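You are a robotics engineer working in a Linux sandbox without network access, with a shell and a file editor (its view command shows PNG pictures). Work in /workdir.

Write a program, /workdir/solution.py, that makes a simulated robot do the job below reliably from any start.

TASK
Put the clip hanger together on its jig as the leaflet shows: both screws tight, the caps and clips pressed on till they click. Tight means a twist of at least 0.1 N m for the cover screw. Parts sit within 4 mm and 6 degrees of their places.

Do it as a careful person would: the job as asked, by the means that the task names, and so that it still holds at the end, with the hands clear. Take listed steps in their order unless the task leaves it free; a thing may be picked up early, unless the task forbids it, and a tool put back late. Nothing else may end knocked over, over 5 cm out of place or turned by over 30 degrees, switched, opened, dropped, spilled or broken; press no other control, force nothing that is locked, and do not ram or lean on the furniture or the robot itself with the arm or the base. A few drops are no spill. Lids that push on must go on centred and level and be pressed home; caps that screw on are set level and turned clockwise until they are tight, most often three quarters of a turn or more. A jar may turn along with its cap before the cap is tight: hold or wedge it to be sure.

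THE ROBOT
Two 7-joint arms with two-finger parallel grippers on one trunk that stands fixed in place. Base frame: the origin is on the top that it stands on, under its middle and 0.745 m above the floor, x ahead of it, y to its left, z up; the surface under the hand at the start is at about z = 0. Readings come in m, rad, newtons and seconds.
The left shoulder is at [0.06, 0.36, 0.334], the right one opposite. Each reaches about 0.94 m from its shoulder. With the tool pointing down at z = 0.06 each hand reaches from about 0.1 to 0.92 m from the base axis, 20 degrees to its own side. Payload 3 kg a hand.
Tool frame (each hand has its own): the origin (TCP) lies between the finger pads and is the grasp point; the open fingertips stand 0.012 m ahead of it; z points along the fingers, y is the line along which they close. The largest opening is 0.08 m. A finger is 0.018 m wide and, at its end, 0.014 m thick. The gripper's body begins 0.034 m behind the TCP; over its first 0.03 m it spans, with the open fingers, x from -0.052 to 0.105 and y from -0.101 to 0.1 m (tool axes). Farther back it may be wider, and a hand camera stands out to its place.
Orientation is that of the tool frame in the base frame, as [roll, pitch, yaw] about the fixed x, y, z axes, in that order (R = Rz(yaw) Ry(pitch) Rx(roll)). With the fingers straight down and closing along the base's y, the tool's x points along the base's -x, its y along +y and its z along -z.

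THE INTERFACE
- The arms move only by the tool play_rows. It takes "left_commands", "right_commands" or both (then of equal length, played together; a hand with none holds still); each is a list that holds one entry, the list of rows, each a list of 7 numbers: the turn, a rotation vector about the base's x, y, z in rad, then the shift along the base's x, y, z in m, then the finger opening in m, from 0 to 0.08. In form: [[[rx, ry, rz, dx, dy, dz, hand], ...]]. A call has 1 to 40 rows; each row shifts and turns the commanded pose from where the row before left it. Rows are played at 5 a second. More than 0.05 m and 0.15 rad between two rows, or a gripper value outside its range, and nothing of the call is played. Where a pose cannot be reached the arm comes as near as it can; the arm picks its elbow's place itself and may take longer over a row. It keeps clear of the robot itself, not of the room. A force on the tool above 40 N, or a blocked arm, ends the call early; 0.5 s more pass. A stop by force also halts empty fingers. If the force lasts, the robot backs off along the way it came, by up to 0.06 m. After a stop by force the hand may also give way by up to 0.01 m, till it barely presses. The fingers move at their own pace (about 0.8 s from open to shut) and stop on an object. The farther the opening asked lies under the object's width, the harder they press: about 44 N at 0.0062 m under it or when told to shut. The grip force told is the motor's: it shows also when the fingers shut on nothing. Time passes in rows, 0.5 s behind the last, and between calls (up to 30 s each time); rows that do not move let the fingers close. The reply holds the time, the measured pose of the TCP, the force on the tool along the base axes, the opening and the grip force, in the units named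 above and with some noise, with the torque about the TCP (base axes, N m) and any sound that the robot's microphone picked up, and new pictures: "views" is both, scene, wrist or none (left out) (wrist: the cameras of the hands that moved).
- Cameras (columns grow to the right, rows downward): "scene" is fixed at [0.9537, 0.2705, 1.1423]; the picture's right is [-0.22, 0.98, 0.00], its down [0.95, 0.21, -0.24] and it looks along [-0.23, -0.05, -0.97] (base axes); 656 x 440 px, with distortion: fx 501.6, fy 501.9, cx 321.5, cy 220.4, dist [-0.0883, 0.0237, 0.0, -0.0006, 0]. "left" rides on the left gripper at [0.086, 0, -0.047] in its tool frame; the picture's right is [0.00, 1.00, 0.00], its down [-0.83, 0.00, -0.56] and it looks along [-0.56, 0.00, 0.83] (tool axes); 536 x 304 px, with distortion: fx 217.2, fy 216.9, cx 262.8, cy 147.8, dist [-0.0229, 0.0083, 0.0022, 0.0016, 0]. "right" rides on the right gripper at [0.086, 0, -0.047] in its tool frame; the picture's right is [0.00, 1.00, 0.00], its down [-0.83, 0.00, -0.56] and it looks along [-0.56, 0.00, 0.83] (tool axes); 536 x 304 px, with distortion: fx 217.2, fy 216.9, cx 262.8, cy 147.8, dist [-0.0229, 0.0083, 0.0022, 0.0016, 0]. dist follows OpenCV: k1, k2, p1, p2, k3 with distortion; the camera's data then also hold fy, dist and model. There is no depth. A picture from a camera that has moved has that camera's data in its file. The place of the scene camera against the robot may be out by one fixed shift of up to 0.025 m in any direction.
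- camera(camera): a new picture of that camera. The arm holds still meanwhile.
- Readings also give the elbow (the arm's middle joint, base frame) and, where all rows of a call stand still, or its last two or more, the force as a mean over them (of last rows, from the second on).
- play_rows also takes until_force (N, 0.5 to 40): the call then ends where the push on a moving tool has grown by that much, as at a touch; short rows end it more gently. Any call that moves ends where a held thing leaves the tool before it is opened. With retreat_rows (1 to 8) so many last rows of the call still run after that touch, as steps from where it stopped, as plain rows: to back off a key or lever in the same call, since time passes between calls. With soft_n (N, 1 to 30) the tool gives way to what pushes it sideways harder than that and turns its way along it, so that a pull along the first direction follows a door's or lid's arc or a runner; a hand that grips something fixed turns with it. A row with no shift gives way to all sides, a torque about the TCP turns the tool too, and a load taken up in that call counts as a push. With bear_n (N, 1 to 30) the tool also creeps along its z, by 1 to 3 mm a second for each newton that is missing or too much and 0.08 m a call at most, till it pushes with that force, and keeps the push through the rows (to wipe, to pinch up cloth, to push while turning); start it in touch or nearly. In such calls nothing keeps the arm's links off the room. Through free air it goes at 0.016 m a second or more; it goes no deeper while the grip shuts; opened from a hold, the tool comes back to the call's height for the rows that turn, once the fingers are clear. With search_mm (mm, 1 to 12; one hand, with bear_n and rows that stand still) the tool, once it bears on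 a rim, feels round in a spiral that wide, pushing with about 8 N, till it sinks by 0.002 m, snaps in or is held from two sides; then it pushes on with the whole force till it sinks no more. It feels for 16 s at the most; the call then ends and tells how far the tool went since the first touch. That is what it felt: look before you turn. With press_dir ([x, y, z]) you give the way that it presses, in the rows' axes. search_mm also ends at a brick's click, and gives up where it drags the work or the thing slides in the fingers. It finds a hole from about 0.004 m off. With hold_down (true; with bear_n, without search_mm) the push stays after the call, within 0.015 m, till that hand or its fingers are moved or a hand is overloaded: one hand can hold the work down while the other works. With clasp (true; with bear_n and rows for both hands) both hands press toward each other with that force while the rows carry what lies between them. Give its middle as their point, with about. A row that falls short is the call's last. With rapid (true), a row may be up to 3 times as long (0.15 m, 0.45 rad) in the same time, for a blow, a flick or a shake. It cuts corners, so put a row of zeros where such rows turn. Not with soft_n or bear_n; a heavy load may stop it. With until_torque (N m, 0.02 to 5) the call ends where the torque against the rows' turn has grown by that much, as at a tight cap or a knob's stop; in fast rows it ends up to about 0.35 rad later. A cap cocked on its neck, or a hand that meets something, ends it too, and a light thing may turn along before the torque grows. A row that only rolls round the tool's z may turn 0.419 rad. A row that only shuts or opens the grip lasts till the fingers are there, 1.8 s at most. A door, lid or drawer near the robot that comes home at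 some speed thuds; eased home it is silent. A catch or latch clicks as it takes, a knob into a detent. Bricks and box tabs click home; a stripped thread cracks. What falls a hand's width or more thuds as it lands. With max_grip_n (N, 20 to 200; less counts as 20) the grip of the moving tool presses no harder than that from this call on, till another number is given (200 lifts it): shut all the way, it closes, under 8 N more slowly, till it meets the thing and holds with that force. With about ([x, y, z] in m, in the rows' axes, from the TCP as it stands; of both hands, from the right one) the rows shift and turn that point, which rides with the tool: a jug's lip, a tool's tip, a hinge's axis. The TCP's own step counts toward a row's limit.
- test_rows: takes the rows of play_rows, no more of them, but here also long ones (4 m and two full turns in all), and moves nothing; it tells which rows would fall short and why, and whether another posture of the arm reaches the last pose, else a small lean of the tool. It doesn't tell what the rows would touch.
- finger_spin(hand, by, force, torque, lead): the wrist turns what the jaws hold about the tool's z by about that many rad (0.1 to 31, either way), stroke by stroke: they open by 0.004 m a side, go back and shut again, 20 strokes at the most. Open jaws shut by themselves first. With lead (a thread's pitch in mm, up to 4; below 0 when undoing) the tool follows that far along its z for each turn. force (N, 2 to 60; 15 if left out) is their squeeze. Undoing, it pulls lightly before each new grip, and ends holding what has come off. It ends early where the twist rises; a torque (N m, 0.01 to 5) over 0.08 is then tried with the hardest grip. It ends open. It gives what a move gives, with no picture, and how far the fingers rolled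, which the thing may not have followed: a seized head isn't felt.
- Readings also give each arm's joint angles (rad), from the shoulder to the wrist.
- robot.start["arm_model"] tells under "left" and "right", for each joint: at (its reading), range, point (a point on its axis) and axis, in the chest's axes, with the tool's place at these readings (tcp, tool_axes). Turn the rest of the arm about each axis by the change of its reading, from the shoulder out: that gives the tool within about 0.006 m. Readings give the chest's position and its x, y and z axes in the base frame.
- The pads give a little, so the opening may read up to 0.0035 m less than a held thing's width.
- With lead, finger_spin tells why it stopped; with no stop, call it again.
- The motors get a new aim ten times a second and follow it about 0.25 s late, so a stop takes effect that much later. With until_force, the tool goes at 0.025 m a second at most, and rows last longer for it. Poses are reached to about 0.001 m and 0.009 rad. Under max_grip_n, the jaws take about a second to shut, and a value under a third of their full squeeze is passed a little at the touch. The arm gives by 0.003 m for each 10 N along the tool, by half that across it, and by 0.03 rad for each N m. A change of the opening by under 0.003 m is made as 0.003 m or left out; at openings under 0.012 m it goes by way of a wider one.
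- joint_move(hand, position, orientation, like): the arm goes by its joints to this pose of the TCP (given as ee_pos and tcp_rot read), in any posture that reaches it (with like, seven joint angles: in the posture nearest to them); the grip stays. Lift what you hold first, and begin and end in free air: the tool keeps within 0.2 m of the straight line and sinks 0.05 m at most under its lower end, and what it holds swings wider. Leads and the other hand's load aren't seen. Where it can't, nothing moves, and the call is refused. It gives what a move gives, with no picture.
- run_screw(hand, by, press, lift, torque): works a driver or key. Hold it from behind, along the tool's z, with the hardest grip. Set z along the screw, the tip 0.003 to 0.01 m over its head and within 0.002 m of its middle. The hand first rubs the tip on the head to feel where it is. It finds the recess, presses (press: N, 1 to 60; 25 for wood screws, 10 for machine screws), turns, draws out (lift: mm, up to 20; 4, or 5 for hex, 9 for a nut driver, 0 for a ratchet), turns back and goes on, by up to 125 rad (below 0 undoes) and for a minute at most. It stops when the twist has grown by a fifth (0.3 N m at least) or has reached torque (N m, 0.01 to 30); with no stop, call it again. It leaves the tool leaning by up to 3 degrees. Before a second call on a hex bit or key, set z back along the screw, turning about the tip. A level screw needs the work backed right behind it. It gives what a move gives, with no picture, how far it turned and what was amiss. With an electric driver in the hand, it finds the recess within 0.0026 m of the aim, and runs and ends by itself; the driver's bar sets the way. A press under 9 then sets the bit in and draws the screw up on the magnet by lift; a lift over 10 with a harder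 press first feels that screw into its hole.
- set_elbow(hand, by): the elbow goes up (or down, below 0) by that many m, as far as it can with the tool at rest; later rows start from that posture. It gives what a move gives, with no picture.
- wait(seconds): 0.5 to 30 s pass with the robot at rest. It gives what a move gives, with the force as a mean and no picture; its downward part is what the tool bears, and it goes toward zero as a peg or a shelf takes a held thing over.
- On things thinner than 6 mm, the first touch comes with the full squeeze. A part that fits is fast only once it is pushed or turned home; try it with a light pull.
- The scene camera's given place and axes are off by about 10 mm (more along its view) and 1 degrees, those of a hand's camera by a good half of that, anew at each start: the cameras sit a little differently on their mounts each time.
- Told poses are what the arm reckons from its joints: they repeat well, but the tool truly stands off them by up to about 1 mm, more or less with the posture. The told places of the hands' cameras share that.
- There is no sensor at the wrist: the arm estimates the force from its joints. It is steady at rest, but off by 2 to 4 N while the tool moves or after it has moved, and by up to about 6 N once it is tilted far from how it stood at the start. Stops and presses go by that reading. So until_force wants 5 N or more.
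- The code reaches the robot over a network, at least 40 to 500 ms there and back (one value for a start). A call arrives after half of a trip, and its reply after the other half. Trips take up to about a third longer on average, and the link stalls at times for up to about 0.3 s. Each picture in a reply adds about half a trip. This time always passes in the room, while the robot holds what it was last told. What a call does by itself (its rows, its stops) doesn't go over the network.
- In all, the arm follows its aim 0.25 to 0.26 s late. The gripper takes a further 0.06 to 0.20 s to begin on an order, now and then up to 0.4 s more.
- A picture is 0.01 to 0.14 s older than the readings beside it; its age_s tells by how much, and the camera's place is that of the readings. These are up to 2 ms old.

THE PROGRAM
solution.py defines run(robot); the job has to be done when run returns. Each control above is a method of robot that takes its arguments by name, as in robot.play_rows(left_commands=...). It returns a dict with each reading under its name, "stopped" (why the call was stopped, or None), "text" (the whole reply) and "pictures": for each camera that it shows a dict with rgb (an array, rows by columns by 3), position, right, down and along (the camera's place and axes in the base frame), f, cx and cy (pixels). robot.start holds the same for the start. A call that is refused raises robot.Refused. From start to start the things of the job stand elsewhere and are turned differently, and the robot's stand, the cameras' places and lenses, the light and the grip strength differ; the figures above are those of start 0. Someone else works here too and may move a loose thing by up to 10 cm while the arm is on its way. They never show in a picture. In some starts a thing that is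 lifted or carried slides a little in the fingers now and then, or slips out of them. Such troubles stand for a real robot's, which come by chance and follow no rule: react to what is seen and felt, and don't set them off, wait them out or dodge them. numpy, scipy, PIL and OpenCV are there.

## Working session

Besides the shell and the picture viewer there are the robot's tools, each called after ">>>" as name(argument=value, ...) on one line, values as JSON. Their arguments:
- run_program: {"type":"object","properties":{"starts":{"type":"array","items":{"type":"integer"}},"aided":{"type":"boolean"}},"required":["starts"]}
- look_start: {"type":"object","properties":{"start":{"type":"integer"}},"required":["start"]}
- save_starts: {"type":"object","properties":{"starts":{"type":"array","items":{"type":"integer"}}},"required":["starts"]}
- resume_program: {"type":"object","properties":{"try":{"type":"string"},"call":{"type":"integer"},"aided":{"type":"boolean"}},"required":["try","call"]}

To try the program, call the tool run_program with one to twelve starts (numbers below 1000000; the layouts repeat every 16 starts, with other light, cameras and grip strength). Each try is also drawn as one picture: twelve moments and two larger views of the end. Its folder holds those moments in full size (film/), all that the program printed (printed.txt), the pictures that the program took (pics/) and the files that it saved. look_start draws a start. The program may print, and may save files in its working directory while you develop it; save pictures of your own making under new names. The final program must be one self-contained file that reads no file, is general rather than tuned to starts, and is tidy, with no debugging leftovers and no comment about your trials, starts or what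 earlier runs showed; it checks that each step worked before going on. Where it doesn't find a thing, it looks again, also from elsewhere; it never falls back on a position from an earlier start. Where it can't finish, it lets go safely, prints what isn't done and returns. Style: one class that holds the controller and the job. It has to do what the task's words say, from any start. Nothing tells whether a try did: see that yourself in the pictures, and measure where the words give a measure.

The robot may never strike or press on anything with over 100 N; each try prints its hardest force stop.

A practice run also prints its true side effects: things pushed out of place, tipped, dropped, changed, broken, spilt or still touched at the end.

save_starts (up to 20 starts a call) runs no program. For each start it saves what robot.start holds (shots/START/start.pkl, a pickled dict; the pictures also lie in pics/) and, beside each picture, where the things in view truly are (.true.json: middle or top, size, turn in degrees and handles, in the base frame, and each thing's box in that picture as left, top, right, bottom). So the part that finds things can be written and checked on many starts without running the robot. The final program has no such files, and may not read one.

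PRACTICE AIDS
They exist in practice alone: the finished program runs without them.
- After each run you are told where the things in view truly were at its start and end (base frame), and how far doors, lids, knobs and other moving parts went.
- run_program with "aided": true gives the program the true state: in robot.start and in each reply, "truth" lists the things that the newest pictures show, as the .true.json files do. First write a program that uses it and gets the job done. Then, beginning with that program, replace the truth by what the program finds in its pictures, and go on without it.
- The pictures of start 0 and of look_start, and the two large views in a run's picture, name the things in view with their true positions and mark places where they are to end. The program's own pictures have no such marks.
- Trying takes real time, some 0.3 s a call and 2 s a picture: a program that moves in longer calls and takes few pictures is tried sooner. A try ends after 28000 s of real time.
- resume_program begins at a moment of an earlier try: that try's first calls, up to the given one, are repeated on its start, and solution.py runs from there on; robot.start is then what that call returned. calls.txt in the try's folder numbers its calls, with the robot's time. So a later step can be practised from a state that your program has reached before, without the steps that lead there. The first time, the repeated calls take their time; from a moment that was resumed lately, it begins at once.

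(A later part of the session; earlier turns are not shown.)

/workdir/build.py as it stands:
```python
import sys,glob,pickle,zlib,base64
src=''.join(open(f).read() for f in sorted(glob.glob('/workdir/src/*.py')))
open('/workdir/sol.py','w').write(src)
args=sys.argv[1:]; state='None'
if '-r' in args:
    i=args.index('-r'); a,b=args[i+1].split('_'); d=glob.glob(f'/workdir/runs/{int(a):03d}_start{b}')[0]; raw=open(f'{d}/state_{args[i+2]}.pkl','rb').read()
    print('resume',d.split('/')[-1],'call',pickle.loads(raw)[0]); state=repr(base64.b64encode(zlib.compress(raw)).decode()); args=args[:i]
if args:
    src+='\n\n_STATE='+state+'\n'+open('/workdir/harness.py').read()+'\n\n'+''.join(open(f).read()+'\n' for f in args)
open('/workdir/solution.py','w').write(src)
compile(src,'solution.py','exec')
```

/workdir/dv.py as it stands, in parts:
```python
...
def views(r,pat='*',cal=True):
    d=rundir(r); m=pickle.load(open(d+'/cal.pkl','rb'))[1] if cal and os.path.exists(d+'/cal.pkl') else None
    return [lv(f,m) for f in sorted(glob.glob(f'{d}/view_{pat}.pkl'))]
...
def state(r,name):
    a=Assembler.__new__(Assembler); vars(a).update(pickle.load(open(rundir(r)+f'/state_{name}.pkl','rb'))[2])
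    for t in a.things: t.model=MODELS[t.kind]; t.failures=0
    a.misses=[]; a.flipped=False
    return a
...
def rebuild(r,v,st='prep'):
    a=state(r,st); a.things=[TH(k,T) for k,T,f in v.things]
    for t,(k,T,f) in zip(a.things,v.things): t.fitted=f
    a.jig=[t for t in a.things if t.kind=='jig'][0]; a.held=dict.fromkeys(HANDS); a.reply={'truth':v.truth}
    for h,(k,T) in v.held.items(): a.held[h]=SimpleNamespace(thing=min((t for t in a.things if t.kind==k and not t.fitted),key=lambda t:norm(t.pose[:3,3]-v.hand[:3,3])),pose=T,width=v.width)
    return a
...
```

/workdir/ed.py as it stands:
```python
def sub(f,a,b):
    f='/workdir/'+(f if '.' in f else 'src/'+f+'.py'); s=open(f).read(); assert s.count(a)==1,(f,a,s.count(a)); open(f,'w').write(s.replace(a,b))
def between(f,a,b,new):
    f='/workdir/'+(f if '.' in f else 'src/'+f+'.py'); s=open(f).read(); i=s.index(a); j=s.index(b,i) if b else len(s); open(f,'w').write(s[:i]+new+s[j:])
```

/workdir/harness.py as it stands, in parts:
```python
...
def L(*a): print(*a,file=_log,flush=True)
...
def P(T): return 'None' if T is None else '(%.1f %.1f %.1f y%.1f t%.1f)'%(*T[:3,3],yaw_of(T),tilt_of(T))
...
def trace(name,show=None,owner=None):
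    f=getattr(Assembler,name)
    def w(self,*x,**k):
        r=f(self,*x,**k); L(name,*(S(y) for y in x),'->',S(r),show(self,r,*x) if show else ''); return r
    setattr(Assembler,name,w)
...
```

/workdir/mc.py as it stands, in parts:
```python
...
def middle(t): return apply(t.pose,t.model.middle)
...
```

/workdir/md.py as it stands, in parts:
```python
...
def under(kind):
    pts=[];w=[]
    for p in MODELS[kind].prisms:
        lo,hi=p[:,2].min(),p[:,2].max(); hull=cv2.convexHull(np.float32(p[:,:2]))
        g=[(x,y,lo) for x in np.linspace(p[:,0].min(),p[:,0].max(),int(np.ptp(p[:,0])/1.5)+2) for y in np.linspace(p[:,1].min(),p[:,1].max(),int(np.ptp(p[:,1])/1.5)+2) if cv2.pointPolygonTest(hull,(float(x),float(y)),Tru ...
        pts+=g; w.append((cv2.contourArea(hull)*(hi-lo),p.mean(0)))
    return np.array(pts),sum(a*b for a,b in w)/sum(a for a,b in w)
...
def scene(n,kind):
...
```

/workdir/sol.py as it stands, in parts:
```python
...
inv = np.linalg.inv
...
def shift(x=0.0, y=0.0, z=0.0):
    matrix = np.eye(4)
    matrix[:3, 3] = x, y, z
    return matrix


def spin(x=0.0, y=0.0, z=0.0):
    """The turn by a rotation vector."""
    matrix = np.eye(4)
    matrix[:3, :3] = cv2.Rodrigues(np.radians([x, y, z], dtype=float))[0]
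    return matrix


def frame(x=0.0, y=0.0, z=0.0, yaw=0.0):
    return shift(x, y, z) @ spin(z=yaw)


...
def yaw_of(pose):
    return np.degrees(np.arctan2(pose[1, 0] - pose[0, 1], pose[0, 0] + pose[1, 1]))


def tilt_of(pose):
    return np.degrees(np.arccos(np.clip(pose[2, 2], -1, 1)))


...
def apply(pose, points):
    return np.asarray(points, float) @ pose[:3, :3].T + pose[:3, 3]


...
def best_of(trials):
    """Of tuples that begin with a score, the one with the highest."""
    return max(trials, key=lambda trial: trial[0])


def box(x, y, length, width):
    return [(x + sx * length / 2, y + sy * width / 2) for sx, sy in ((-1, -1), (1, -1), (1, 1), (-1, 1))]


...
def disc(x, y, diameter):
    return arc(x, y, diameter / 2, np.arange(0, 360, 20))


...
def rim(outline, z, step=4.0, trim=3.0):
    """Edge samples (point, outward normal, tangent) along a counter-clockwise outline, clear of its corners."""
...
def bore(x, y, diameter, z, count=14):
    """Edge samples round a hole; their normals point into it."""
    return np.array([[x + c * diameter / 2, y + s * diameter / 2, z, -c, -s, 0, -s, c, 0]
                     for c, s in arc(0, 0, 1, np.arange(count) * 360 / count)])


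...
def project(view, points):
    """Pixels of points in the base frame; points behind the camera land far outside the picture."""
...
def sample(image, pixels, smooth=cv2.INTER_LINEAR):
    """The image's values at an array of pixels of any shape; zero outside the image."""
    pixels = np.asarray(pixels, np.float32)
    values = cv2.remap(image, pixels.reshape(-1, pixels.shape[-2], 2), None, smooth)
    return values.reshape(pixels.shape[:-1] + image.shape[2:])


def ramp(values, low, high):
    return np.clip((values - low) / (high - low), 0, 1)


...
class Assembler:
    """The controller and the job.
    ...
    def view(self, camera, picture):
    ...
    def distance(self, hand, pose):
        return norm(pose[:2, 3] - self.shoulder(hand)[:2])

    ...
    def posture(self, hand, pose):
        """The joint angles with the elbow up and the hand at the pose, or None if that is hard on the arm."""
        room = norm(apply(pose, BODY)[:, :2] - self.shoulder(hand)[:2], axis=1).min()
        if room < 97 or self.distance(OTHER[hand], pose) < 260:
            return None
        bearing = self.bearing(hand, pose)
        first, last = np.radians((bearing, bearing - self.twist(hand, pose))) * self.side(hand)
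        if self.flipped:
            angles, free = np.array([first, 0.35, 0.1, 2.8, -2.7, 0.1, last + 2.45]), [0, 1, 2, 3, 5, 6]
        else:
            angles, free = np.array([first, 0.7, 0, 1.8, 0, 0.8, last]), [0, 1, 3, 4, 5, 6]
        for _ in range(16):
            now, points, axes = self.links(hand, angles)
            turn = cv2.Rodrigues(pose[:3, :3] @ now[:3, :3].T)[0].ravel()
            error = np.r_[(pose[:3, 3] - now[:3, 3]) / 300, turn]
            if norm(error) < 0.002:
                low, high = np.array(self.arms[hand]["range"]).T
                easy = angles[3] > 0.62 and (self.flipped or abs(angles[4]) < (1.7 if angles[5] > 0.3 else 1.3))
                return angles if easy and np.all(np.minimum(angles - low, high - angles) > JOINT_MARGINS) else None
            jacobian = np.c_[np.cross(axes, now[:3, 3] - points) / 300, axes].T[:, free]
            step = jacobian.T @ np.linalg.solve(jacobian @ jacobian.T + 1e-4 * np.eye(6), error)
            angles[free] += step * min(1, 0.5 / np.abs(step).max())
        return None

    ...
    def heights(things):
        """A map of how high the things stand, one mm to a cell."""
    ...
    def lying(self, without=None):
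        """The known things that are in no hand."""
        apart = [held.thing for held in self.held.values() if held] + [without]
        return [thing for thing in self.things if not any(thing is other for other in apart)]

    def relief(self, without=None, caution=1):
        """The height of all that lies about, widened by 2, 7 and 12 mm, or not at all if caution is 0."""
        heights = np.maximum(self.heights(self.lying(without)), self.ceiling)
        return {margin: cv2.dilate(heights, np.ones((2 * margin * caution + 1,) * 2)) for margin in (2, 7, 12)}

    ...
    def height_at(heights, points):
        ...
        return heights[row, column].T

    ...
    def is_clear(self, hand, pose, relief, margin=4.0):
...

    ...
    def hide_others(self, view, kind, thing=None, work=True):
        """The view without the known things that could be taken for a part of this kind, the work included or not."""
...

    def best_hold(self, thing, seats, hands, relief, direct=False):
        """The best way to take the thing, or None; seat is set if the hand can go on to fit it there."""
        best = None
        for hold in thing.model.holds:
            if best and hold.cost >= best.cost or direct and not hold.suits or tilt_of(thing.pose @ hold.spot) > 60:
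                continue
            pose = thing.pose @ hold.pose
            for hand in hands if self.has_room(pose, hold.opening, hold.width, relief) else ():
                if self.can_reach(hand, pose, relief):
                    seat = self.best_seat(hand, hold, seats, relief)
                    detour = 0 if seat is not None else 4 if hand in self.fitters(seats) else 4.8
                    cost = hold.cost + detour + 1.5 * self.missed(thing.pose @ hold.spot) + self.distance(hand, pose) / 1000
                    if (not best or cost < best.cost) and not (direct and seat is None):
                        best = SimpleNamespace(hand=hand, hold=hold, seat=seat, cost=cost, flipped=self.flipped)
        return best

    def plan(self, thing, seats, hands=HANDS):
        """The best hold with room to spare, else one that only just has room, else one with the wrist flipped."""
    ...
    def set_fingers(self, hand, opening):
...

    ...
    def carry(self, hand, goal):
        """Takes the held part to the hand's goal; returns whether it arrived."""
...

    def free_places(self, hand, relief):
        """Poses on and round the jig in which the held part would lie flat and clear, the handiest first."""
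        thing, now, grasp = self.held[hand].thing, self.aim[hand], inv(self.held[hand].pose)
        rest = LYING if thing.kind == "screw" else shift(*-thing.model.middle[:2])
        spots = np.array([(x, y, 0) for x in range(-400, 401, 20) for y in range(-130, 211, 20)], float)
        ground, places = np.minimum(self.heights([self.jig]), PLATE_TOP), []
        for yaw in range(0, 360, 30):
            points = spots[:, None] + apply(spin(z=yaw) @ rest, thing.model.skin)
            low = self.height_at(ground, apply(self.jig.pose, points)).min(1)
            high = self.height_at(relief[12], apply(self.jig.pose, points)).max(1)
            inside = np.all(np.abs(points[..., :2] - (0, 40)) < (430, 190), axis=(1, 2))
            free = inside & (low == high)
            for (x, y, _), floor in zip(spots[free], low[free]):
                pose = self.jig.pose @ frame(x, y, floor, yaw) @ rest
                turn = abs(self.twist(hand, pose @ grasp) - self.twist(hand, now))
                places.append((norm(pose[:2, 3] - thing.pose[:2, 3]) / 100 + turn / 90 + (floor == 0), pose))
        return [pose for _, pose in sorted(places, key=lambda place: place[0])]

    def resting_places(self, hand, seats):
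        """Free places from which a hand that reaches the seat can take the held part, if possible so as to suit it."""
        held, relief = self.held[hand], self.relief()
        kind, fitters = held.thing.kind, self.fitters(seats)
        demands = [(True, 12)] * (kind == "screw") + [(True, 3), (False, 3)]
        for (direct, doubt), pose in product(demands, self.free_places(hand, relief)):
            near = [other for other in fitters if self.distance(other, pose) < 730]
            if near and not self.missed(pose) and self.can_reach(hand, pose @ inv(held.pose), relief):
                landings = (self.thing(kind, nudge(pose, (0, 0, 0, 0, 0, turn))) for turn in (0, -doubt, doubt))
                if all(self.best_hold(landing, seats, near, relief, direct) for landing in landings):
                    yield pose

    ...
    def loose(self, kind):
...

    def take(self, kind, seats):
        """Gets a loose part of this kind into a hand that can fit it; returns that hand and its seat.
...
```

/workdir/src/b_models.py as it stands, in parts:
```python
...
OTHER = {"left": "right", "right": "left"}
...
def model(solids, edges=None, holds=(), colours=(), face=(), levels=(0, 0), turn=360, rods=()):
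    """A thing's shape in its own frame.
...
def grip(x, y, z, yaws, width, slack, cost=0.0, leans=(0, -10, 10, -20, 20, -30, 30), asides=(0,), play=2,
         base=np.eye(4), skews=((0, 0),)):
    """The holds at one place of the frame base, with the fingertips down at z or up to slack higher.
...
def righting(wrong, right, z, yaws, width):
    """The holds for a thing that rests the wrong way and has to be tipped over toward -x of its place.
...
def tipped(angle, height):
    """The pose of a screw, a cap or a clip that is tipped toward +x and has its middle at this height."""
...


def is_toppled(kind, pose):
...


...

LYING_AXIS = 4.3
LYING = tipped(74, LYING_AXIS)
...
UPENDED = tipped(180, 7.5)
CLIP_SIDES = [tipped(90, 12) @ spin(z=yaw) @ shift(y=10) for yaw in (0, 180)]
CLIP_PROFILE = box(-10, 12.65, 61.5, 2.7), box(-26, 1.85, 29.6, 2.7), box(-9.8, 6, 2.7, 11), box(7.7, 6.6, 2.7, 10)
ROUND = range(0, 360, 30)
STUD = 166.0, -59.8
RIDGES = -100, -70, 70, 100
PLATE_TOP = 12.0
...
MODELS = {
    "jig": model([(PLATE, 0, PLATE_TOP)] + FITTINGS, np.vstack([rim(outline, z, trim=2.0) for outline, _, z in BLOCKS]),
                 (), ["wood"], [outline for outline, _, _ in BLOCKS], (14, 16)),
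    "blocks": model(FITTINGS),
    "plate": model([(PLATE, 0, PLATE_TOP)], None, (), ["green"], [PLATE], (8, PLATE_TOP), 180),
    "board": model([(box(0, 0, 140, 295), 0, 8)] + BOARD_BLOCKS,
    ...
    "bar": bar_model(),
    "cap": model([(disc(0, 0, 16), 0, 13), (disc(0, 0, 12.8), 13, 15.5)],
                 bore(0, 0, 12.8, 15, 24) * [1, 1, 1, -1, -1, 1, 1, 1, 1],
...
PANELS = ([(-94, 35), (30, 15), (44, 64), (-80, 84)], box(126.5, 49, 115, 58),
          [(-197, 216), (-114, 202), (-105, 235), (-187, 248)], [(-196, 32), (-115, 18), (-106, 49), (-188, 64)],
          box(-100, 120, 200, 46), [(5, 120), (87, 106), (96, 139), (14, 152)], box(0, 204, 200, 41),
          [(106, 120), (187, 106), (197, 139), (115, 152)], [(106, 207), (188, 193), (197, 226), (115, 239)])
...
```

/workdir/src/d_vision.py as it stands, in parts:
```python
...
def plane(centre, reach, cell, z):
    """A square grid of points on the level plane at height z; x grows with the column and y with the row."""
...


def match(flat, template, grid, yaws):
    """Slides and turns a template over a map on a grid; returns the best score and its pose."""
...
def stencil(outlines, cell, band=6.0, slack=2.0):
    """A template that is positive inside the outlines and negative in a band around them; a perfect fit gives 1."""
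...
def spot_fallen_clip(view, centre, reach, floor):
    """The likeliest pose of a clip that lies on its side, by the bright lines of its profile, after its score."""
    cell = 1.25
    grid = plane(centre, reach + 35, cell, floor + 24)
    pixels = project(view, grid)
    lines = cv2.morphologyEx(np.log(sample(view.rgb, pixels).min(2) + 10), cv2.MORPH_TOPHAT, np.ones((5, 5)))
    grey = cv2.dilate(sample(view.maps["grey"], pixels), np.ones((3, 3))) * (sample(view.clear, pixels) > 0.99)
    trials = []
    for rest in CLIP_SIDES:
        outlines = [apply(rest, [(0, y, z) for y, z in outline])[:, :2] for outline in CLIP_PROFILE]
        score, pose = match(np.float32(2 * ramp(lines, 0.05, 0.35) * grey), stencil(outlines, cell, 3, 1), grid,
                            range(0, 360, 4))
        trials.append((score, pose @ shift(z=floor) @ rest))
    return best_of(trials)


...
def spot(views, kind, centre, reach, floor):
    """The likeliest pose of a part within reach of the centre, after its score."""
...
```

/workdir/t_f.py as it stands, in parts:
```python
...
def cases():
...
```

```bash
cd /workdir && cat md.py; cat mc.py | head -60
```

```text
# Monte Carlo of the planner on dropped parts: md.py kind n
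exec(open('sim.py').read().split("if __name__")[0])
from scipy.optimize import linprog
def under(kind):
    pts=[];w=[]
    for p in MODELS[kind].prisms:
        lo,hi=p[:,2].min(),p[:,2].max(); hull=cv2.convexHull(np.float32(p[:,:2]))
        g=[(x,y,lo) for x in np.linspace(p[:,0].min(),p[:,0].max(),int(np.ptp(p[:,0])/1.5)+2) for y in np.linspace(p[:,1].min(),p[:,1].max(),int(np.ptp(p[:,1])/1.5)+2) if cv2.pointPolygonTest(hull,(float(x),float(y)),True)>-.05]
        pts+=g; w.append((cv2.contourArea(hull)*(hi-lo),p.mean(0)))
    return np.array(pts),sum(a*b for a,b in w)/sum(a for a,b in w)
def rest(a,kind,x,y,yaw,H,U):
    pts,c=U; T=frame(x,y,0,yaw)@shift(*-c[:2]); R=np.eye(4)
    for it in range(3):
        q=apply(R,pts-c); W=apply(frame(x,y,0,yaw),q); h=a.height_at(H,W)
        r=linprog([1,0,0],-np.c_[np.ones(len(q)),q[:,0],q[:,1]],-(h-q[:,2]),bounds=[(None,None),(-.35,.35),(-.35,.35)])
        z,p,s=r.x; R=spin(np.degrees(np.arctan(s)),-np.degrees(np.arctan(p)),0)@R
    q=apply(R,pts-c); W=apply(frame(x,y,0,yaw),q); z=(a.height_at(H,W)-q[:,2]).max()
    return frame(x,y,z,yaw)@R@shift(*-c)
def scene(n,kind):
    r=np.random.default_rng(n); a=world(n%16)
    for name,(k,side,_) in STEPS:
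        lo=a.loose(k); place=a.place_of(k,side)
        if not lo: a.things.append(TH(k,place)); lo=a.loose(k); 
        t=lo[0]
        if k==kind: break
        t.pose=place@shift(z=-5*(k=='screw')); t.fitted=True
    s=r.uniform(.1,1); m=(1-s)*apply(t.pose,t.model.middle)+s*apply(place,t.model.middle)+r.normal(0,15,3)
    yaw=yaw_of(t.pose)+s*wrap(yaw_of(place)-yaw_of(t.pose))+r.normal(0,15)
    t.pose=rest(a,kind,m[0],m[1],yaw,a.heights(a.lying(t)),UU)
    return a,t,[place@spin(z=y) for y in range(0,360,max(MODELS[kind].turn,30))]
def job(n):
    a,t,seats=scene(n,KIND)
    if tilt_of(t.pose)>32 or apply(t.pose,t.model.middle)[0]>860: return n,'skip',t.pose
    p=a.plan(t,seats)
    return n,('%.1f'%p.cost if p else 'FAIL'),t.pose
if __name__=='__main__' and sys.argv[0]=='md.py':
    for KIND in sys.argv[2:]:
        UU=under(KIND); t0=time.time()
        with mp.Pool(2) as p: R=p.map(job,range(int(sys.argv[1])))
        bad=[x for x in R if x[1]=='FAIL']
        print(KIND,len(bad),'of',sum(x[1]!='skip' for x in R),'%ds'%(time.time()-t0),' '.join('%d:z%.0ft%.0f'%(n,T[2,3],tilt_of(T)) for n,_,T in bad)[:700],flush=True)
# Monte Carlo of the planner on shuffled layouts
exec(open('sim.py').read().split("if __name__")[0])
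from collections import defaultdict,Counter
true_world=world
W=[true_world(n) for n in range(16)]
def hull(t): return cv2.convexHull(np.float32(apply(t.pose,t.model.skin)[:,:2]))
def dist(s,t):
    f=lambda s,t:-max(cv2.pointPolygonTest(hull(t),tuple(map(float,p[:2])),True) for p in apply(s.pose,s.model.skin))
    return min(f(s,t),f(t,s))
def middle(t): return apply(t.pose,t.model.middle)
POOL=defaultdict(list)
for n,w in enumerate(W):
    for t in w.things:
        if t.kind!='base': POOL[t.kind].append(shift(*(np.array([665,170,0])-w.jig.pose[:3,3]))@t.pose)
NINE=int(os.environ.get('NINE',0))
def world(n):
    r=np.random.default_rng(n); a=true_world(9 if NINE else 0); a.things=[t for t in a.things if t.kind in('base','jig')]; D=shift(*(a.jig.pose[:3,3]-(665,170,0)))
    def ok(t,skip=()): 
        m=middle(t)
        return all(dist(t,o)>(8 if 'arm' in t.kind or t.kind in('bar','leaflet','board','screwdriver') else 14) for o in a.things if o.kind not in skip) and apply(inv(D)@t.pose,t.model.skin)[:,0].max()<872 and(t.kind=='leaflet' or min(a.distance(h,shift(*m)) for h in HANDS)<(830 if 'arm' in t.kind else 815))
    for kind in ['leaflet','board','bar','screwdriver','right arm','left arm','yoke','hook','clip','clip','cap','cap','screw','screw']:
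        for k in range(300):
            T=D@POOL[kind][r.integers(len(POOL[kind]))]; t=TH(kind,T); m=middle(t); small=kind in('yoke','hook','clip','cap','screw')
            j=r.uniform(-1,1,3)*((45,45,180) if small else (20,20,4)); j[2]+=180*r.integers(2)*('arm' in kind or kind=='bar')
            if kind=='cap': j[2]=0
            t.pose=shift(*j[:2])@shift(*m)@spin(z=j[2])@shift(*-m)@T
            if small: t.pose=shift(z={'screw':LYING[2,3],'hook':.5}.get(kind,0)-t.pose[2,3])@t.pose
            if kind=='screw': t.pose=frame(*t.pose[:2,3],0,j[2])@LYING
            if ok(t): a.things.append(t); break
        if kind=='board': a.things.append(TH('cover',t.pose@frame(40,82,18,90)))
    return a
if __name__=='__main__':
    if len(sys.argv)==1:
        G=defaultdict(list)
        for w in W:
            for s in w.things:
                if s.kind in PARTS: G[s.kind].append((round(min(dist(s,o) for o in w.things if o is not s and not(o.kind=='board' and dist(s,o)<0))),round(min(w.distance(h,shift(*middle(s))) for h in HANDS))))
        for k,v in G.items(): print(k,sorted(x[0] for x in v)[:8],sorted(x[1] for x in v)[-3:])
    else:
        ns=range(int(sys.argv[1]),int(sys.argv[2])); bad=0
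        with mp.Pool(2) as p:
            for s in p.imap(job,ns):
                bad+='FAIL' in s
                if 'FAIL' in s: print(s.split()[0],re.findall(r'\w\w:[^ ]*FAIL\([^)]*\)',s),flush=True)
        print(bad,'of',len(ns))
```

```bash
cd /workdir && cat > t_h.py <<'EOF'
exec(open('t_f.py').read().split("if sys.argv")[0])
def sfc(view,centre,reach,floor,lo,hi,k,blur):
    cell = 1.25
    grid = plane(centre, reach + 35, cell, floor + 24)
    pixels = project(view, grid)
    light=np.log(sample(view.rgb, pixels).min(2) + 10)
    if blur: light=cv2.GaussianBlur(light,(0,0),blur)
    lines = cv2.morphologyEx(light, cv2.MORPH_TOPHAT, np.ones((k, k)))
    grey = cv2.dilate(sample(view.maps["grey"], pixels), np.ones((3, 3))) * (sample(view.clear, pixels) > 0.99)
    trials = []
    for rest in CLIP_SIDES:
        outlines = [apply(rest, [(0, y, z) for y, z in outline])[:, :2] for outline in CLIP_PROFILE]
        score, pose = match(np.float32(2 * ramp(lines, lo,hi) * grey), stencil(outlines, cell, 3, 1), grid, range(0, 360, 4))
        trials.append((score, pose @ shift(z=floor) @ rest))
    return best_of(trials)
V=[(0.05,0.35,5,0),(0.05,0.25,5,0),(0.03,0.2,5,0.6),(0.03,0.15,5,0.8)]
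if sys.argv[1]=='t':
  R=[]
  for r,kind,a,th,vs,tr in cases():
    if kind!='clip': continue
    fl=12*(tr[2][2]>15)
    for i,v in enumerate(vs):
        w=a.hide_others(v,kind,th); R.append([sfc(w,tr[2],15,fl,*p)[0] for p in V])
  R=np.array(R); print(np.sort(R,0)[:5].round(2),np.median(R,0).round(2))
else:
  R=[]
  for r in ('76_304','76_307','76_310','71_329'):
    a=state(r,'prep') if r[:2]=='71' else None
    vs=views(r,'*survey',cal=False)[:12] or views(r,'*',cal=False)[19:31]
    later=views(r,'*inspect',cal=False)[0]
    a=rebuild('71_329',later)
    for v in vs:
        w=a.hide_others(v,'clip'); R.append([sfc(w,v.pose[:2,3],300,0,*p)[0] for p in V])
  R=np.array(R); print(len(R),np.sort(R,0)[-5:].round(2),np.median(R,0).round(2))
EOF
(python3 t_h.py t > o1 2>&1 &); time python3 t_h.py f; cat o1
```

```text
48 [[0.31 0.35 0.37 0.4 ]
 [0.31 0.36 0.37 0.41]
 [0.32 0.36 0.38 0.41]
 [0.35 0.41 0.41 0.42]
 [0.39 0.43 0.44 0.45]] [0.19 0.25 0.28 0.32]
[[0.61 0.6  0.68 0.66]
 [0.62 0.66 0.68 0.68]
 [0.66 0.66 0.7  0.7 ]
 [0.68 0.66 0.71 0.7 ]
 [0.69 0.66 0.73 0.71]] [0.78 0.77 0.8  0.8 ]
real	7m32.671s
user	7m16.489s
sys	0m1.353s
```

```bash
cd /workdir && cat > e1.py <<'EOF'
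from ed import *
sub('d_vision','''    lines = cv2.morphologyEx(np.log(sample(view.rgb, pixels).min(2) + 10), cv2.MORPH_TOPHAT, np.ones((5, 5)))
''','''    light = cv2.GaussianBlur(np.log(sample(view.rgb, pixels).min(2) + 10), (0, 0), 0.6)
    lines = ramp(cv2.morphologyEx(light, cv2.MORPH_TOPHAT, np.ones((5, 5))), 0.03, 0.2)
''')
sub('d_vision','''        score, pose = match(np.float32(2 * ramp(lines, 0.05, 0.35) * grey), stencil(outlines, cell, 3, 1), grid,
                            range(0, 360, 4))
''','''        score, pose = match(np.float32(2 * lines * grey), stencil(outlines, cell, 3, 1), grid, range(0, 360, 4))
''')
sub('e_robot','''        if room < 97 or self.distance(OTHER[hand], pose) < 260:
''','''        if room < 97 or self.distance(OTHER[hand], pose) < 260 or self.flipped and self.distance(hand, pose) > 300:
''')
EOF
python3 e1.py; python3 build.py; cat > mt.py <<'EOF'
exec(open('md.py').read().split("def job(n)")[0])
def job(n):
    a,t,seats=scene(n,KIND); r=np.random.default_rng(n+1)
    m=apply(t.pose,t.model.middle); H=a.heights(a.lying(t))
    rest=tipped(90,8) if KIND=='cap' else CLIP_SIDES[r.integers(2)]
    for _ in range(20):
        T=frame(*(m[:2]+r.normal(0,15,2)),0,r.uniform(0,360))@rest; h=a.height_at(H,apply(T,t.model.skin))
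        if np.ptp(h)<1 and h.max()<20: break
    else: return n,'skip',T
    t.pose=shift(z=h.max())@T
    if m[0]>850: return n,'skip',T
    p=a.plan(t,seats)
    return n,('%d'%p.cost if p else 'FAIL'),t.pose
for KIND in sys.argv[2:]:
    UU=under(KIND); t0=time.time()
    with mp.Pool(2) as p: R=p.map(job,range(int(sys.argv[1])))
    bad=[x for x in R if x[1]=='FAIL']
    from collections import Counter
    print(KIND,len(bad),'of',sum(x[1]!='skip' for x in R),'%ds'%(time.time()-t0),Counter(x[1] for x in R),' '.join('%d:(%.0f %.0f %.0f y%.0f)'%(n,*T[:3,3],np.degrees(np.arctan2(T[1,2],T[0,2]))) for n,_,T in bad)[:900],flush=True)
EOF
python3 mt.py 120 cap clip
```

```text
cap 76 of 114 15s Counter({'FAIL': 76, '8': 16, '9': 11, '10': 10, 'skip': 6, '11': 1}) 1:(635 242 20 y-67) 3:(787 -36 8 y136) 4:(688 352 20 y-72) 5:(671 288 20 y133) 7:(645 248 20 y-101) 9:(485 116 20 y102) 10:(685 343 20 y-176) 11:(539 64 8 y68) 13:(660 310 20 y-107) 14:(659 271 20 y-154) 15:(689 189 20 y-35) 16:(619 144 20 y139) 17:(688 330 20 y-157) 18:(607 146 20 y112) 19:(783 134 8 y44) 20:(726 127 20 y-104) 21:(717 242 20 y78) 22:(550 191 8 y-53) 23:(637 252 20 y-122) 25:(555 138 8 y-163) 28:(673 290 20 y-133) 29:(522 113 8 y33) 30:(547 184 8 y109) 35:(775 102 8 y-38) 37:(613 225 20 y49) 38:(627 227 20 y49) 39:(618 206 20 y-73) 40:(705 159 20 y-146) 43:(621 220 20 y-8) 47:(711 201 20 y102) 50:(672 304 20 y152) 53:(470 7 8 y164) 54:(600 174 20 y-89) 55:(630 289 20 y-7) 56:(706 212 20 y-57) 61:(610 168 20 y-132) 63:(712 200 20 y-85) 65:(530 153 8 y26) 66:(692 327 20 y136) 67:(811 131 8 y-118) 68:(726 171 20 y-49) 72:(710 259 20 y-52) 74:(682 333 20 y-56) 77:(664 331 20
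clip 55 of 98 16s Counter({'FAIL': 55, '8': 35, 'skip': 22, '9': 4, '10': 3, '11': 1}) 0:(736 407 12 y-62) 1:(775 422 12 y33) 8:(706 428 12 y-80) 9:(488 121 24 y162) 10:(734 246 24 y168) 11:(846 284 12 y65) 12:(772 554 12 y94) 14:(716 221 24 y16) 15:(789 328 12 y-45) 17:(797 330 12 y-128) 18:(756 452 12 y22) 19:(673 394 12 y-81) 20:(530 333 12 y32) 21:(791 278 12 y-53) 23:(789 334 12 y-179) 27:(785 259 12 y12) 28:(782 332 12 y-46) 31:(802 308 12 y-173) 34:(750 643 12 y-19) 35:(679 393 12 y-123) 36:(465 326 12 y-107) 43:(781 247 12 y-11) 45:(770 388 12 y-136) 47:(769 346 12 y-4) 49:(778 496 12 y-10) 50:(788 318 12 y177) 59:(794 312 12 y-3) 62:(667 305 24 y132) 63:(809 385 12 y-5) 64:(810 259 12 y-74) 66:(740 254 24 y167) 67:(663 339 24 y-19) 74:(776 315 12 y5) 75:(824 295 12 y-100) 76:(813 350 12 y-72) 77:(759 406 12 y-118) 79:(798 290 12 y47) 81:(791 461 12 y-7) 82:(803 286 12 y-164) 86:(743 426 12 y173) 87:(733 401 12 y-112) 91:(792 269 12 y13) 92:(762 408 12 y157) 95:(78
```

```bash
cd /workdir && cat > e1.py <<'EOF'
from ed import *
between('b_models','''    "cap": model([(disc''','''
PANELS''','''    "cap": cap_model(),
    "clip": clip_model()}
''')
sub('b_models','''LYING_AXIS = 4.3''','''def cap_model():
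    """A toppled cap is righted, or else carried as it lies to where there is room for that."""
    holds = grip(0, 0, 5, ROUND, 16, 3) + grip(0, 0, 5, range(0, 360, 10), 16, 0, 5, (0,), (-6, 6))
    for rest, yaws in ((tipped(90, 8), [0]), (UPENDED, ROUND)):
        holds += righting(rest, np.eye(4), 5, yaws, 16)
        holds += grip(0, 0, 4, range(0, 360, 30), 17, 3, 9, (0, -15, 15), (0, -5, 5), 6, inv(rest))
    return model([(disc(0, 0, 16), 0, 13), (disc(0, 0, 12.8), 13, 15.5)],
                 bore(0, 0, 12.8, 15, 24) * [1, 1, 1, -1, -1, 1, 1, 1, 1], holds, ["brass"], [disc(0, 0, 16)], (3, 11), 1)


def clip_model():
    top = box(0, -10, 24, 61.5)
    holds = grip(0, -10, 5, [0, 180], 61.5, 3) + grip(0, -10, 4, [90, -90], 24, 4, 1)
    holds += grip(0, -10, 4, [90, -90], 24, 0, 4, skews=list(product((-50, -40, -25, 25, 40, 50), (0, -7, 7))))
    for rest in CLIP_SIDES:
        holds += righting(rest, shift(y=10), 8, [0], 61.5)
        for yaws, width in (([90, -90], 14), ([0, 180], 61.5)):
            holds += grip(0, 0, 10, yaws, width, 7, 9, (0, -15, 15), base=inv(rest))
    return model([(top, 0, 14)], rim(top, 14, 3, 2.5), holds, (), [top], (0, 14))


LYING_AXIS = 4.3''')
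sub('h_pick','''        thing, now, grasp = self.held[hand].thing, self.aim[hand], inv(self.held[hand].pose)
        rest = LYING if thing.kind == "screw" else shift(*-thing.model.middle[:2])
''','''        held, now = self.held[hand], self.aim[hand]
        thing, grasp = held.thing, inv(held.pose)
        rest = LYING if thing.kind == "screw" else shift(*-thing.model.middle[:2])
        if is_toppled(thing.kind, held.pose):
            points = apply(held.source, thing.model.skin)
            rest = shift(*-points.mean(0)[:2], -points[:, 2].min()) @ held.source
''')
sub('h_pick','''        demands = [(True, 12)] * (kind == "screw") + [(True, 3), (False, 3)]
''','''        demands = [(True, 12)] * (kind == "screw") + [(True, 3), (False, 3)]
        if is_toppled(kind, held.pose):
            demands = [(False, 12)]
''')
sub('h_pick','''                if all(self.best_hold(landing, seats, near, relief, direct) for landing in landings):
''','''                plans = (self.best_hold(landing, seats, near, relief, direct) for landing in landings)
                if all(plan and not is_toppled(kind, plan.hold.grasp) for plan in plans):
''')
EOF
python3 e1.py; python3 build.py; python3 mt.py 120 cap clip; cat sim.py
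```

```text
cap 6 of 114 69s Counter({'14': 76, '8': 14, '9': 7, '15': 6, 'skip': 6, 'FAIL': 6, '10': 4, '11': 1}) 9:(485 116 20 y102) 18:(607 146 20 y112) 54:(600 174 20 y-89) 61:(610 168 20 y-132) 100:(728 287 20 y-28) 116:(736 36 20 y105)
clip 3 of 98 21s Counter({'14': 45, '8': 34, 'skip': 22, '17': 4, '15': 4, 'FAIL': 3, '9': 3, '16': 2, '10': 2, '13': 1}) 9:(488 121 24 y162) 10:(734 246 24 y168) 117:(784 300 12 y-24)
# plans the whole job offline on true layouts
exec(open('dv.py').read())
import re,json,multiprocessing as mp
def world(n):
    s=pickle.load(open(f'shots/{n}/start.pkl','rb'))
    class R: start=s
    a=Assembler(R); a.ceiling=0; seen={}
    for f in glob.glob(f'shots/{n}/pics/*.true.json'):
        j=json.load(open(f)); j=j['things'] if isinstance(j,dict) else j
        for t in j: seen[t['name'],tuple(np.round(t['centre'],2))]=t
    for k,T,p,t in true_things(list(seen.values())):
        if k=='screw': T=frame(*p[:2],8*(p[2]>8),t['yaw'])@LYING if t['tilt']>50 else frame(*p[:2],0,177)@PROPPED
        if k=='leaflet': T[2,3]=0
        if k=='hook': T[2,3]=max(T[2,3],0)+.5
        if k=='cap': T=shift(*T[:3,3])
        if k in PARTS and k!='screw' and T[2,3]<1.5 and k!='hook': T[2,3]=0
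        a.things.append(TH(k,T))
    a.jig=TH('jig',frame(415,20,0,90) if n%16==9 else frame(665,170,0,90)); a.things.append(a.jig)
    return a
STEPS=[(k,(k,s,0)) for k,s in(('yoke',0),('hook',0),('right arm',1),('left arm',-1),('cover',0),('screw',1),('screw',-1),('bar',0),('cap',1),('cap',-1),('clip',1),('clip',-1))]
def job(n):
    a=world(n); out=[]
    a.inspect=lambda h,t:[1]
    def pick(h,t,hold,v): a.held[h]=SimpleNamespace(thing=t,width=hold.width,source=t.pose,pose=hold.grasp); a.aim[h]=t.pose@hold.pose; out.append(h[0]+('%d'%tilt_of(t.pose@hold.pose) if tilt_of(t.pose@hold.pose)>2 else '')); return True
    def put(h,pose): a.held[h].thing.pose=pose; a.held[h]=None
    def survey(*x): raise RuntimeError('unseen')
    a.pick_flipped=lambda *x:out.append('F') or pick(*x)
    a.pick,a.put_down,a.survey=pick,put,survey; a.park=a.travel=lambda *x:None; a.move=lambda *x,**k:out.append('d')
    for name,part in STEPS:
        if not part: continue
        kind,side,_=part; out.append(' '+kind[:2]+':'); t0=time.time()
        try:
            place=a.place_of(kind,side); seats=[place@spin(z=y) for y in range(0,360,max(MODELS[kind].turn,30))]
            h,seat=a.take(kind,seats); t=a.held[h].thing; a.held[h]=None
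        except RuntimeError as e:
            lo=[t for t in a.things if t.kind==kind and not t.fitted]
            out.append('?' if not lo else 'FAIL'+P(lo[0].pose)); seat=place
            t=lo[0] if lo else TH(kind,place)
            if not lo: a.things.append(t)
        t.pose=seat@shift(z=-5*(kind=='screw')); t.fitted=True
        if time.time()-t0>10: out.append('(%ds)'%(time.time()-t0))
    return '%d %s'%(n,''.join(out))
if __name__=='__main__' and sys.argv[0]=='sim.py':
    ns=[int(x) for x in sys.argv[1:]] or sorted(int(d.split('/')[1]) for d in glob.glob('shots/*'))
    with mp.Pool(4) as p:
        for s in p.imap(job,ns):
            if sys.argv[1:] or 'FAIL' in s or 's)' in s or max(len(re.sub(r'\d','',x)) for x in s.split())>5: print(s[:330],flush=True)
```

```bash
cd /workdir && cat > e1.py <<'EOF'
from ed import *
sub('b_models','''        holds += grip(0, 0, 4, range(0, 360, 30), 17, 3, 9, (0, -15, 15), (0, -5, 5), 6, inv(rest))
''','''        for yaw in ROUND:
            aslant = yaw % 90 > 0
            holds += grip(0, 0, 4, [yaw], 16 + 3 * aslant, 3, 9 + aslant, (0, -15, 15), (0, -5, 5), 4, inv(rest))
''')
EOF
python3 e1.py; python3 build.py; cat > mt2.py <<'EOF'
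exec(open('mt.py').read().split("for KIND")[0].replace("""    p=a.plan(t,seats)
    return n,('%d'%p.cost if p else 'FAIL'),t.pose""","""    out=[]; a.inspect=lambda h,t:[1]
    for o in a.loose(KIND):
        if o is not t: a.things.remove(o) if False else setattr(o,'kind','other')
    def pick(h,t,hold,v):
        a.aim[h]=t.pose@hold.pose; a.held[h]=SimpleNamespace(thing=t,width=hold.width,source=a.aim[h]@hold.grasp,pose=hold.grasp)
        out.append('c' if is_toppled(KIND,hold.grasp) else 'r' if is_toppled(KIND,t.pose) else 'p'); return True
    def put(h,pose):
        if pose is a.held[h].source: out.append('S')
        a.held[h].thing.pose=pose; a.held[h]=None
    def survey(*x): raise RuntimeError('unseen')
    a.pick_flipped=lambda *x:out.append('F') or pick(*x)
    a.pick,a.put_down,a.survey=pick,put,survey; t0=time.time()
    try: a.take(KIND,seats)
    except RuntimeError: out.append('FAIL')
    return n,''.join(out)+'!'*(time.time()-t0>25),t.pose"""))
from collections import Counter
for KIND in sys.argv[2:]:
    UU=under(KIND); t0=time.time()
    with mp.Pool(2) as p: R=p.map(job,range(int(sys.argv[1])))
    print(KIND,'%ds'%(time.time()-t0),Counter(x[1] for x in R),flush=True)
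EOF
timeout 560 python3 mt2.py 80 cap clip
```

```text
(no output)
```

```bash
cd /workdir; pkill -f mt2.py; cat > mt3.py <<'EOF'
exec(open('mt2.py').read().split("from collections")[0])
KIND=sys.argv[1]; UU=under(KIND); print(len(MODELS[KIND].holds))
import signal
def alarm(*x): raise TimeoutError
signal.signal(signal.SIGALRM,alarm)
for n in map(int,sys.argv[2:]):
    t0=time.time(); signal.alarm(40)
    try: r=job(n)[1]
    except TimeoutError: r='timeout'
    print(n,r,'%.1f'%(time.time()-t0),flush=True)
EOF
timeout 300 python3 mt3.py cap 0 1 2 3 4 5 6 > o1 2>&1 & timeout 300 python3 mt3.py clip 0 1 2 3 4 5 8 > o2 2>&1; wait; cat o1 o2
```

```text
2100
0 timeout 40.0
1 timeout 40.0
2 rp 2.9
3 crp 6.4
4 crp! 35.3
5 timeout 40.0
6 skip 0.1
840
0 crp 4.2
1 crp 3.1
2 rp 1.1
3 rp 1.0
4 skip 0.2
5 skip 0.1
8 crp 6.2
```

```bash
cd /workdir && cat > e1.py <<'EOF'
from ed import *
sub('h_pick','''    def best_hold(self, thing, seats, hands, relief, direct=False):
        """The best way to take the thing, or None; seat is set if the hand can go on to fit it there."""
        best = None
        for hold in thing.model.holds:
            if best and hold.cost >= best.cost or direct and not hold.suits or tilt_of(thing.pose @ hold.spot) > 60:
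                continue
''','''    def best_hold(self, thing, seats, hands, relief, direct=False, limit=np.inf):
        """The best way to take the thing, or None; seat is set if the hand can go on to fit it there."""
        best = None
        for hold in thing.model.holds:
            if hold.cost >= limit or best and hold.cost >= best.cost:
                break
            if direct and not hold.suits or thing.pose[2] @ hold.spot[:, 2] < 0.5:
                continue
''')
sub('h_pick','''                plans = (self.best_hold(landing, seats, near, relief, direct) for landing in landings)
                if all(plan and not is_toppled(kind, plan.hold.grasp) for plan in plans):
''','''                if all(self.best_hold(landing, seats, near, relief, direct, MAKESHIFT) for landing in landings):
''')
sub('b_models','16 + 3 * aslant, 3, 9 + aslant,','16 + 3 * aslant, 3, MAKESHIFT + aslant,')
sub('b_models','yaws, width, 7, 9, (0, -15, 15)','yaws, width, 7, MAKESHIFT, (0, -15, 15)')
sub('b_models','ROUND = range(0, 360, 30)\n','ROUND = range(0, 360, 30)\nMAKESHIFT = 9\n')
EOF
python3 e1.py; python3 build.py; timeout 300 python3 mt3.py cap 0 1 2 3 4 5 6 > o1 2>&1 & timeout 300 python3 mt3.py clip 0 1 2 3 4 5 8 > o2 2>&1; wait; cat o1 o2
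```

```text
2100
0 crp 8.4
1 crp 4.2
2 rp 2.4
3 crp 4.7
4 crp 4.4
5 crp 6.5
6 skip 0.2
840
0 crp 4.7
1 crp 3.0
2 rp 1.2
3 rp 0.9
4 skip 0.2
5 skip 0.2
8 crp 2.4
```

```bash
cd /workdir && cat > e1.py <<'EOF'
from ed import *
sub('h_pick','thing.pose[2] @ hold.spot[:, 2] < 0.5','tilt_of(thing.pose @ hold.spot) > 60')
EOF
python3 e1.py; python3 build.py; timeout 550 python3 mt2.py 60 cap clip
```

```text
cap 148s Counter({'crp': 39, 'rp': 13, 'skip': 5, 'FAIL': 3})
clip 48s Counter({'crp': 26, 'rp': 21, 'skip': 11, 'FAIL': 2})
```

```bash
cd /workdir && timeout 550 python3 sim.py 0 1 2 3 4 5 6 7 8 9 10 11 12 13 14 15 | cut -c1-200
```

```text
0  yo:r10l(19s) ho:l ri:l le:l co:l sc:rl45(21s) sc:rl45(10s) ba:l ca:l ca:r cl:l10l cl:l20l
1  yo:rl(20s) ho:rl ri:l le:l co:l sc:rl45(42s) sc:rl45(21s) ba:l ca:l ca:l cl:l cl:l
2  yo:rl(19s) ho:rl ri:l le:r10l co:l sc:? sc:? ba:l ca:l ca:l cl:l cl:l10l
3  yo:rl(17s) ho:rl ri:l le:rl co:rl sc:rl45(37s) sc:r20l45(37s) ba:l ca:l(14s) ca:r10r(29s) cl:l cl:l
4  yo:rl(19s) ho:rl ri:l le:ll(16s) co:l sc:ll45(34s) sc:rl45(19s) ba:l10l ca:l ca:r cl:l cl:l19l
5  yo:rl(16s) ho:rl ri:l le:l29l(17s) co:l sc:r45l45(28s) sc:rl45(21s) ba:l ca:l10l ca:l10r cl:l cl:ll
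6  yo:rl(16s) ho:l ri:l le:l co:l sc:r45l45(16s) sc:rl45(42s) ba:l ca:l ca:l10l cl:l cl:l
7  yo:rl(20s) ho:r10l ri:l le:l co:l sc:r10l45(48s) sc:l30l45(24s) ba:l ca:l ca:l cl:l cl:l
8  yo:rl(18s) ho:r10l ri:l le:l co:l sc:ll45(23s) sc:rl45(13s) ba:l ca:rl(22s) ca:l10l cl:l cl:l
9  yo:r ho:r19l ri:l le:r co:r19l sc:rl45(14s) sc:? ba:l ca:l(11s) ca:l10l(21s) cl:l cl:Fll(10s)
10  yo:rl(17s) ho:rl ri:ll le:l co:l sc:ll45(35s) sc:rl45(20s) ba:l ca:l ca:l cl:l cl:l
11  yo:rl(17s) ho:rl ri:l le:l19l(30s) co:l sc:l45 sc:r45l45(11s) ba:l19l ca:l ca:r10r cl:l cl:l
12  yo:rl(19s) ho:rl ri:l le:l co:l sc:rl45(39s) sc:r10l45(22s) ba:l19l ca:l ca:l10l cl:l cl:l10l
13  yo:r10l(22s) ho:rl ri:ll le:l co:l sc:l45(13s) sc:r10l45(22s) ba:l ca:l10l ca:l10l cl:l cl:l
14  yo:l ho:rl ri:l le:l co:l sc:ll45(44s) sc:r20l45(25s) ba:l ca:l ca:l cl:l cl:l
15  yo:rl(13s) ho:rl ri:ll le:rl(10s) co:l sc:ll45(13s) sc:ll45 ba:l ca:l ca:l cl:l cl:l
```

```bash
cd /workdir && rm -rf keep/src_077 && cp -r src keep/src_077 && cat > x_u.py <<'EOF'
LIMIT=2000; trace('walk_round')
_ins=Assembler.insert; _dropped=set(); _rng=np.random.default_rng()
def _insert(self,hand,seat,depth):
    kind=self.held[hand].thing.kind; key=(kind,sum(t.kind==kind and t.fitted for t in self.things))
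    if kind in('cap','clip') and key not in _dropped:
        _dropped.add(key); s=_rng.uniform(0.55,1); goal=seat@inv(self.held[hand].pose)
        p=(1-s)*self.aim[hand][:3,3]+s*goal[:3,3]+_rng.normal(0,12,3)
        pose=frame(p[0],p[1],_rng.uniform(75,95),yaw_of(goal))@spin(y=_rng.uniform(25,40))
        if self.is_clear(hand,pose,self.relief()):
            self.carry(hand,pose); L('DROP',kind,P(pose)); self.set_fingers(hand,self.held[hand].width+14)
    return _ins(self,hand,seat,depth)
Assembler.insert=_insert
EOF
python3 build.py x_dev.py x_u.py
```

```text
(no output)
```

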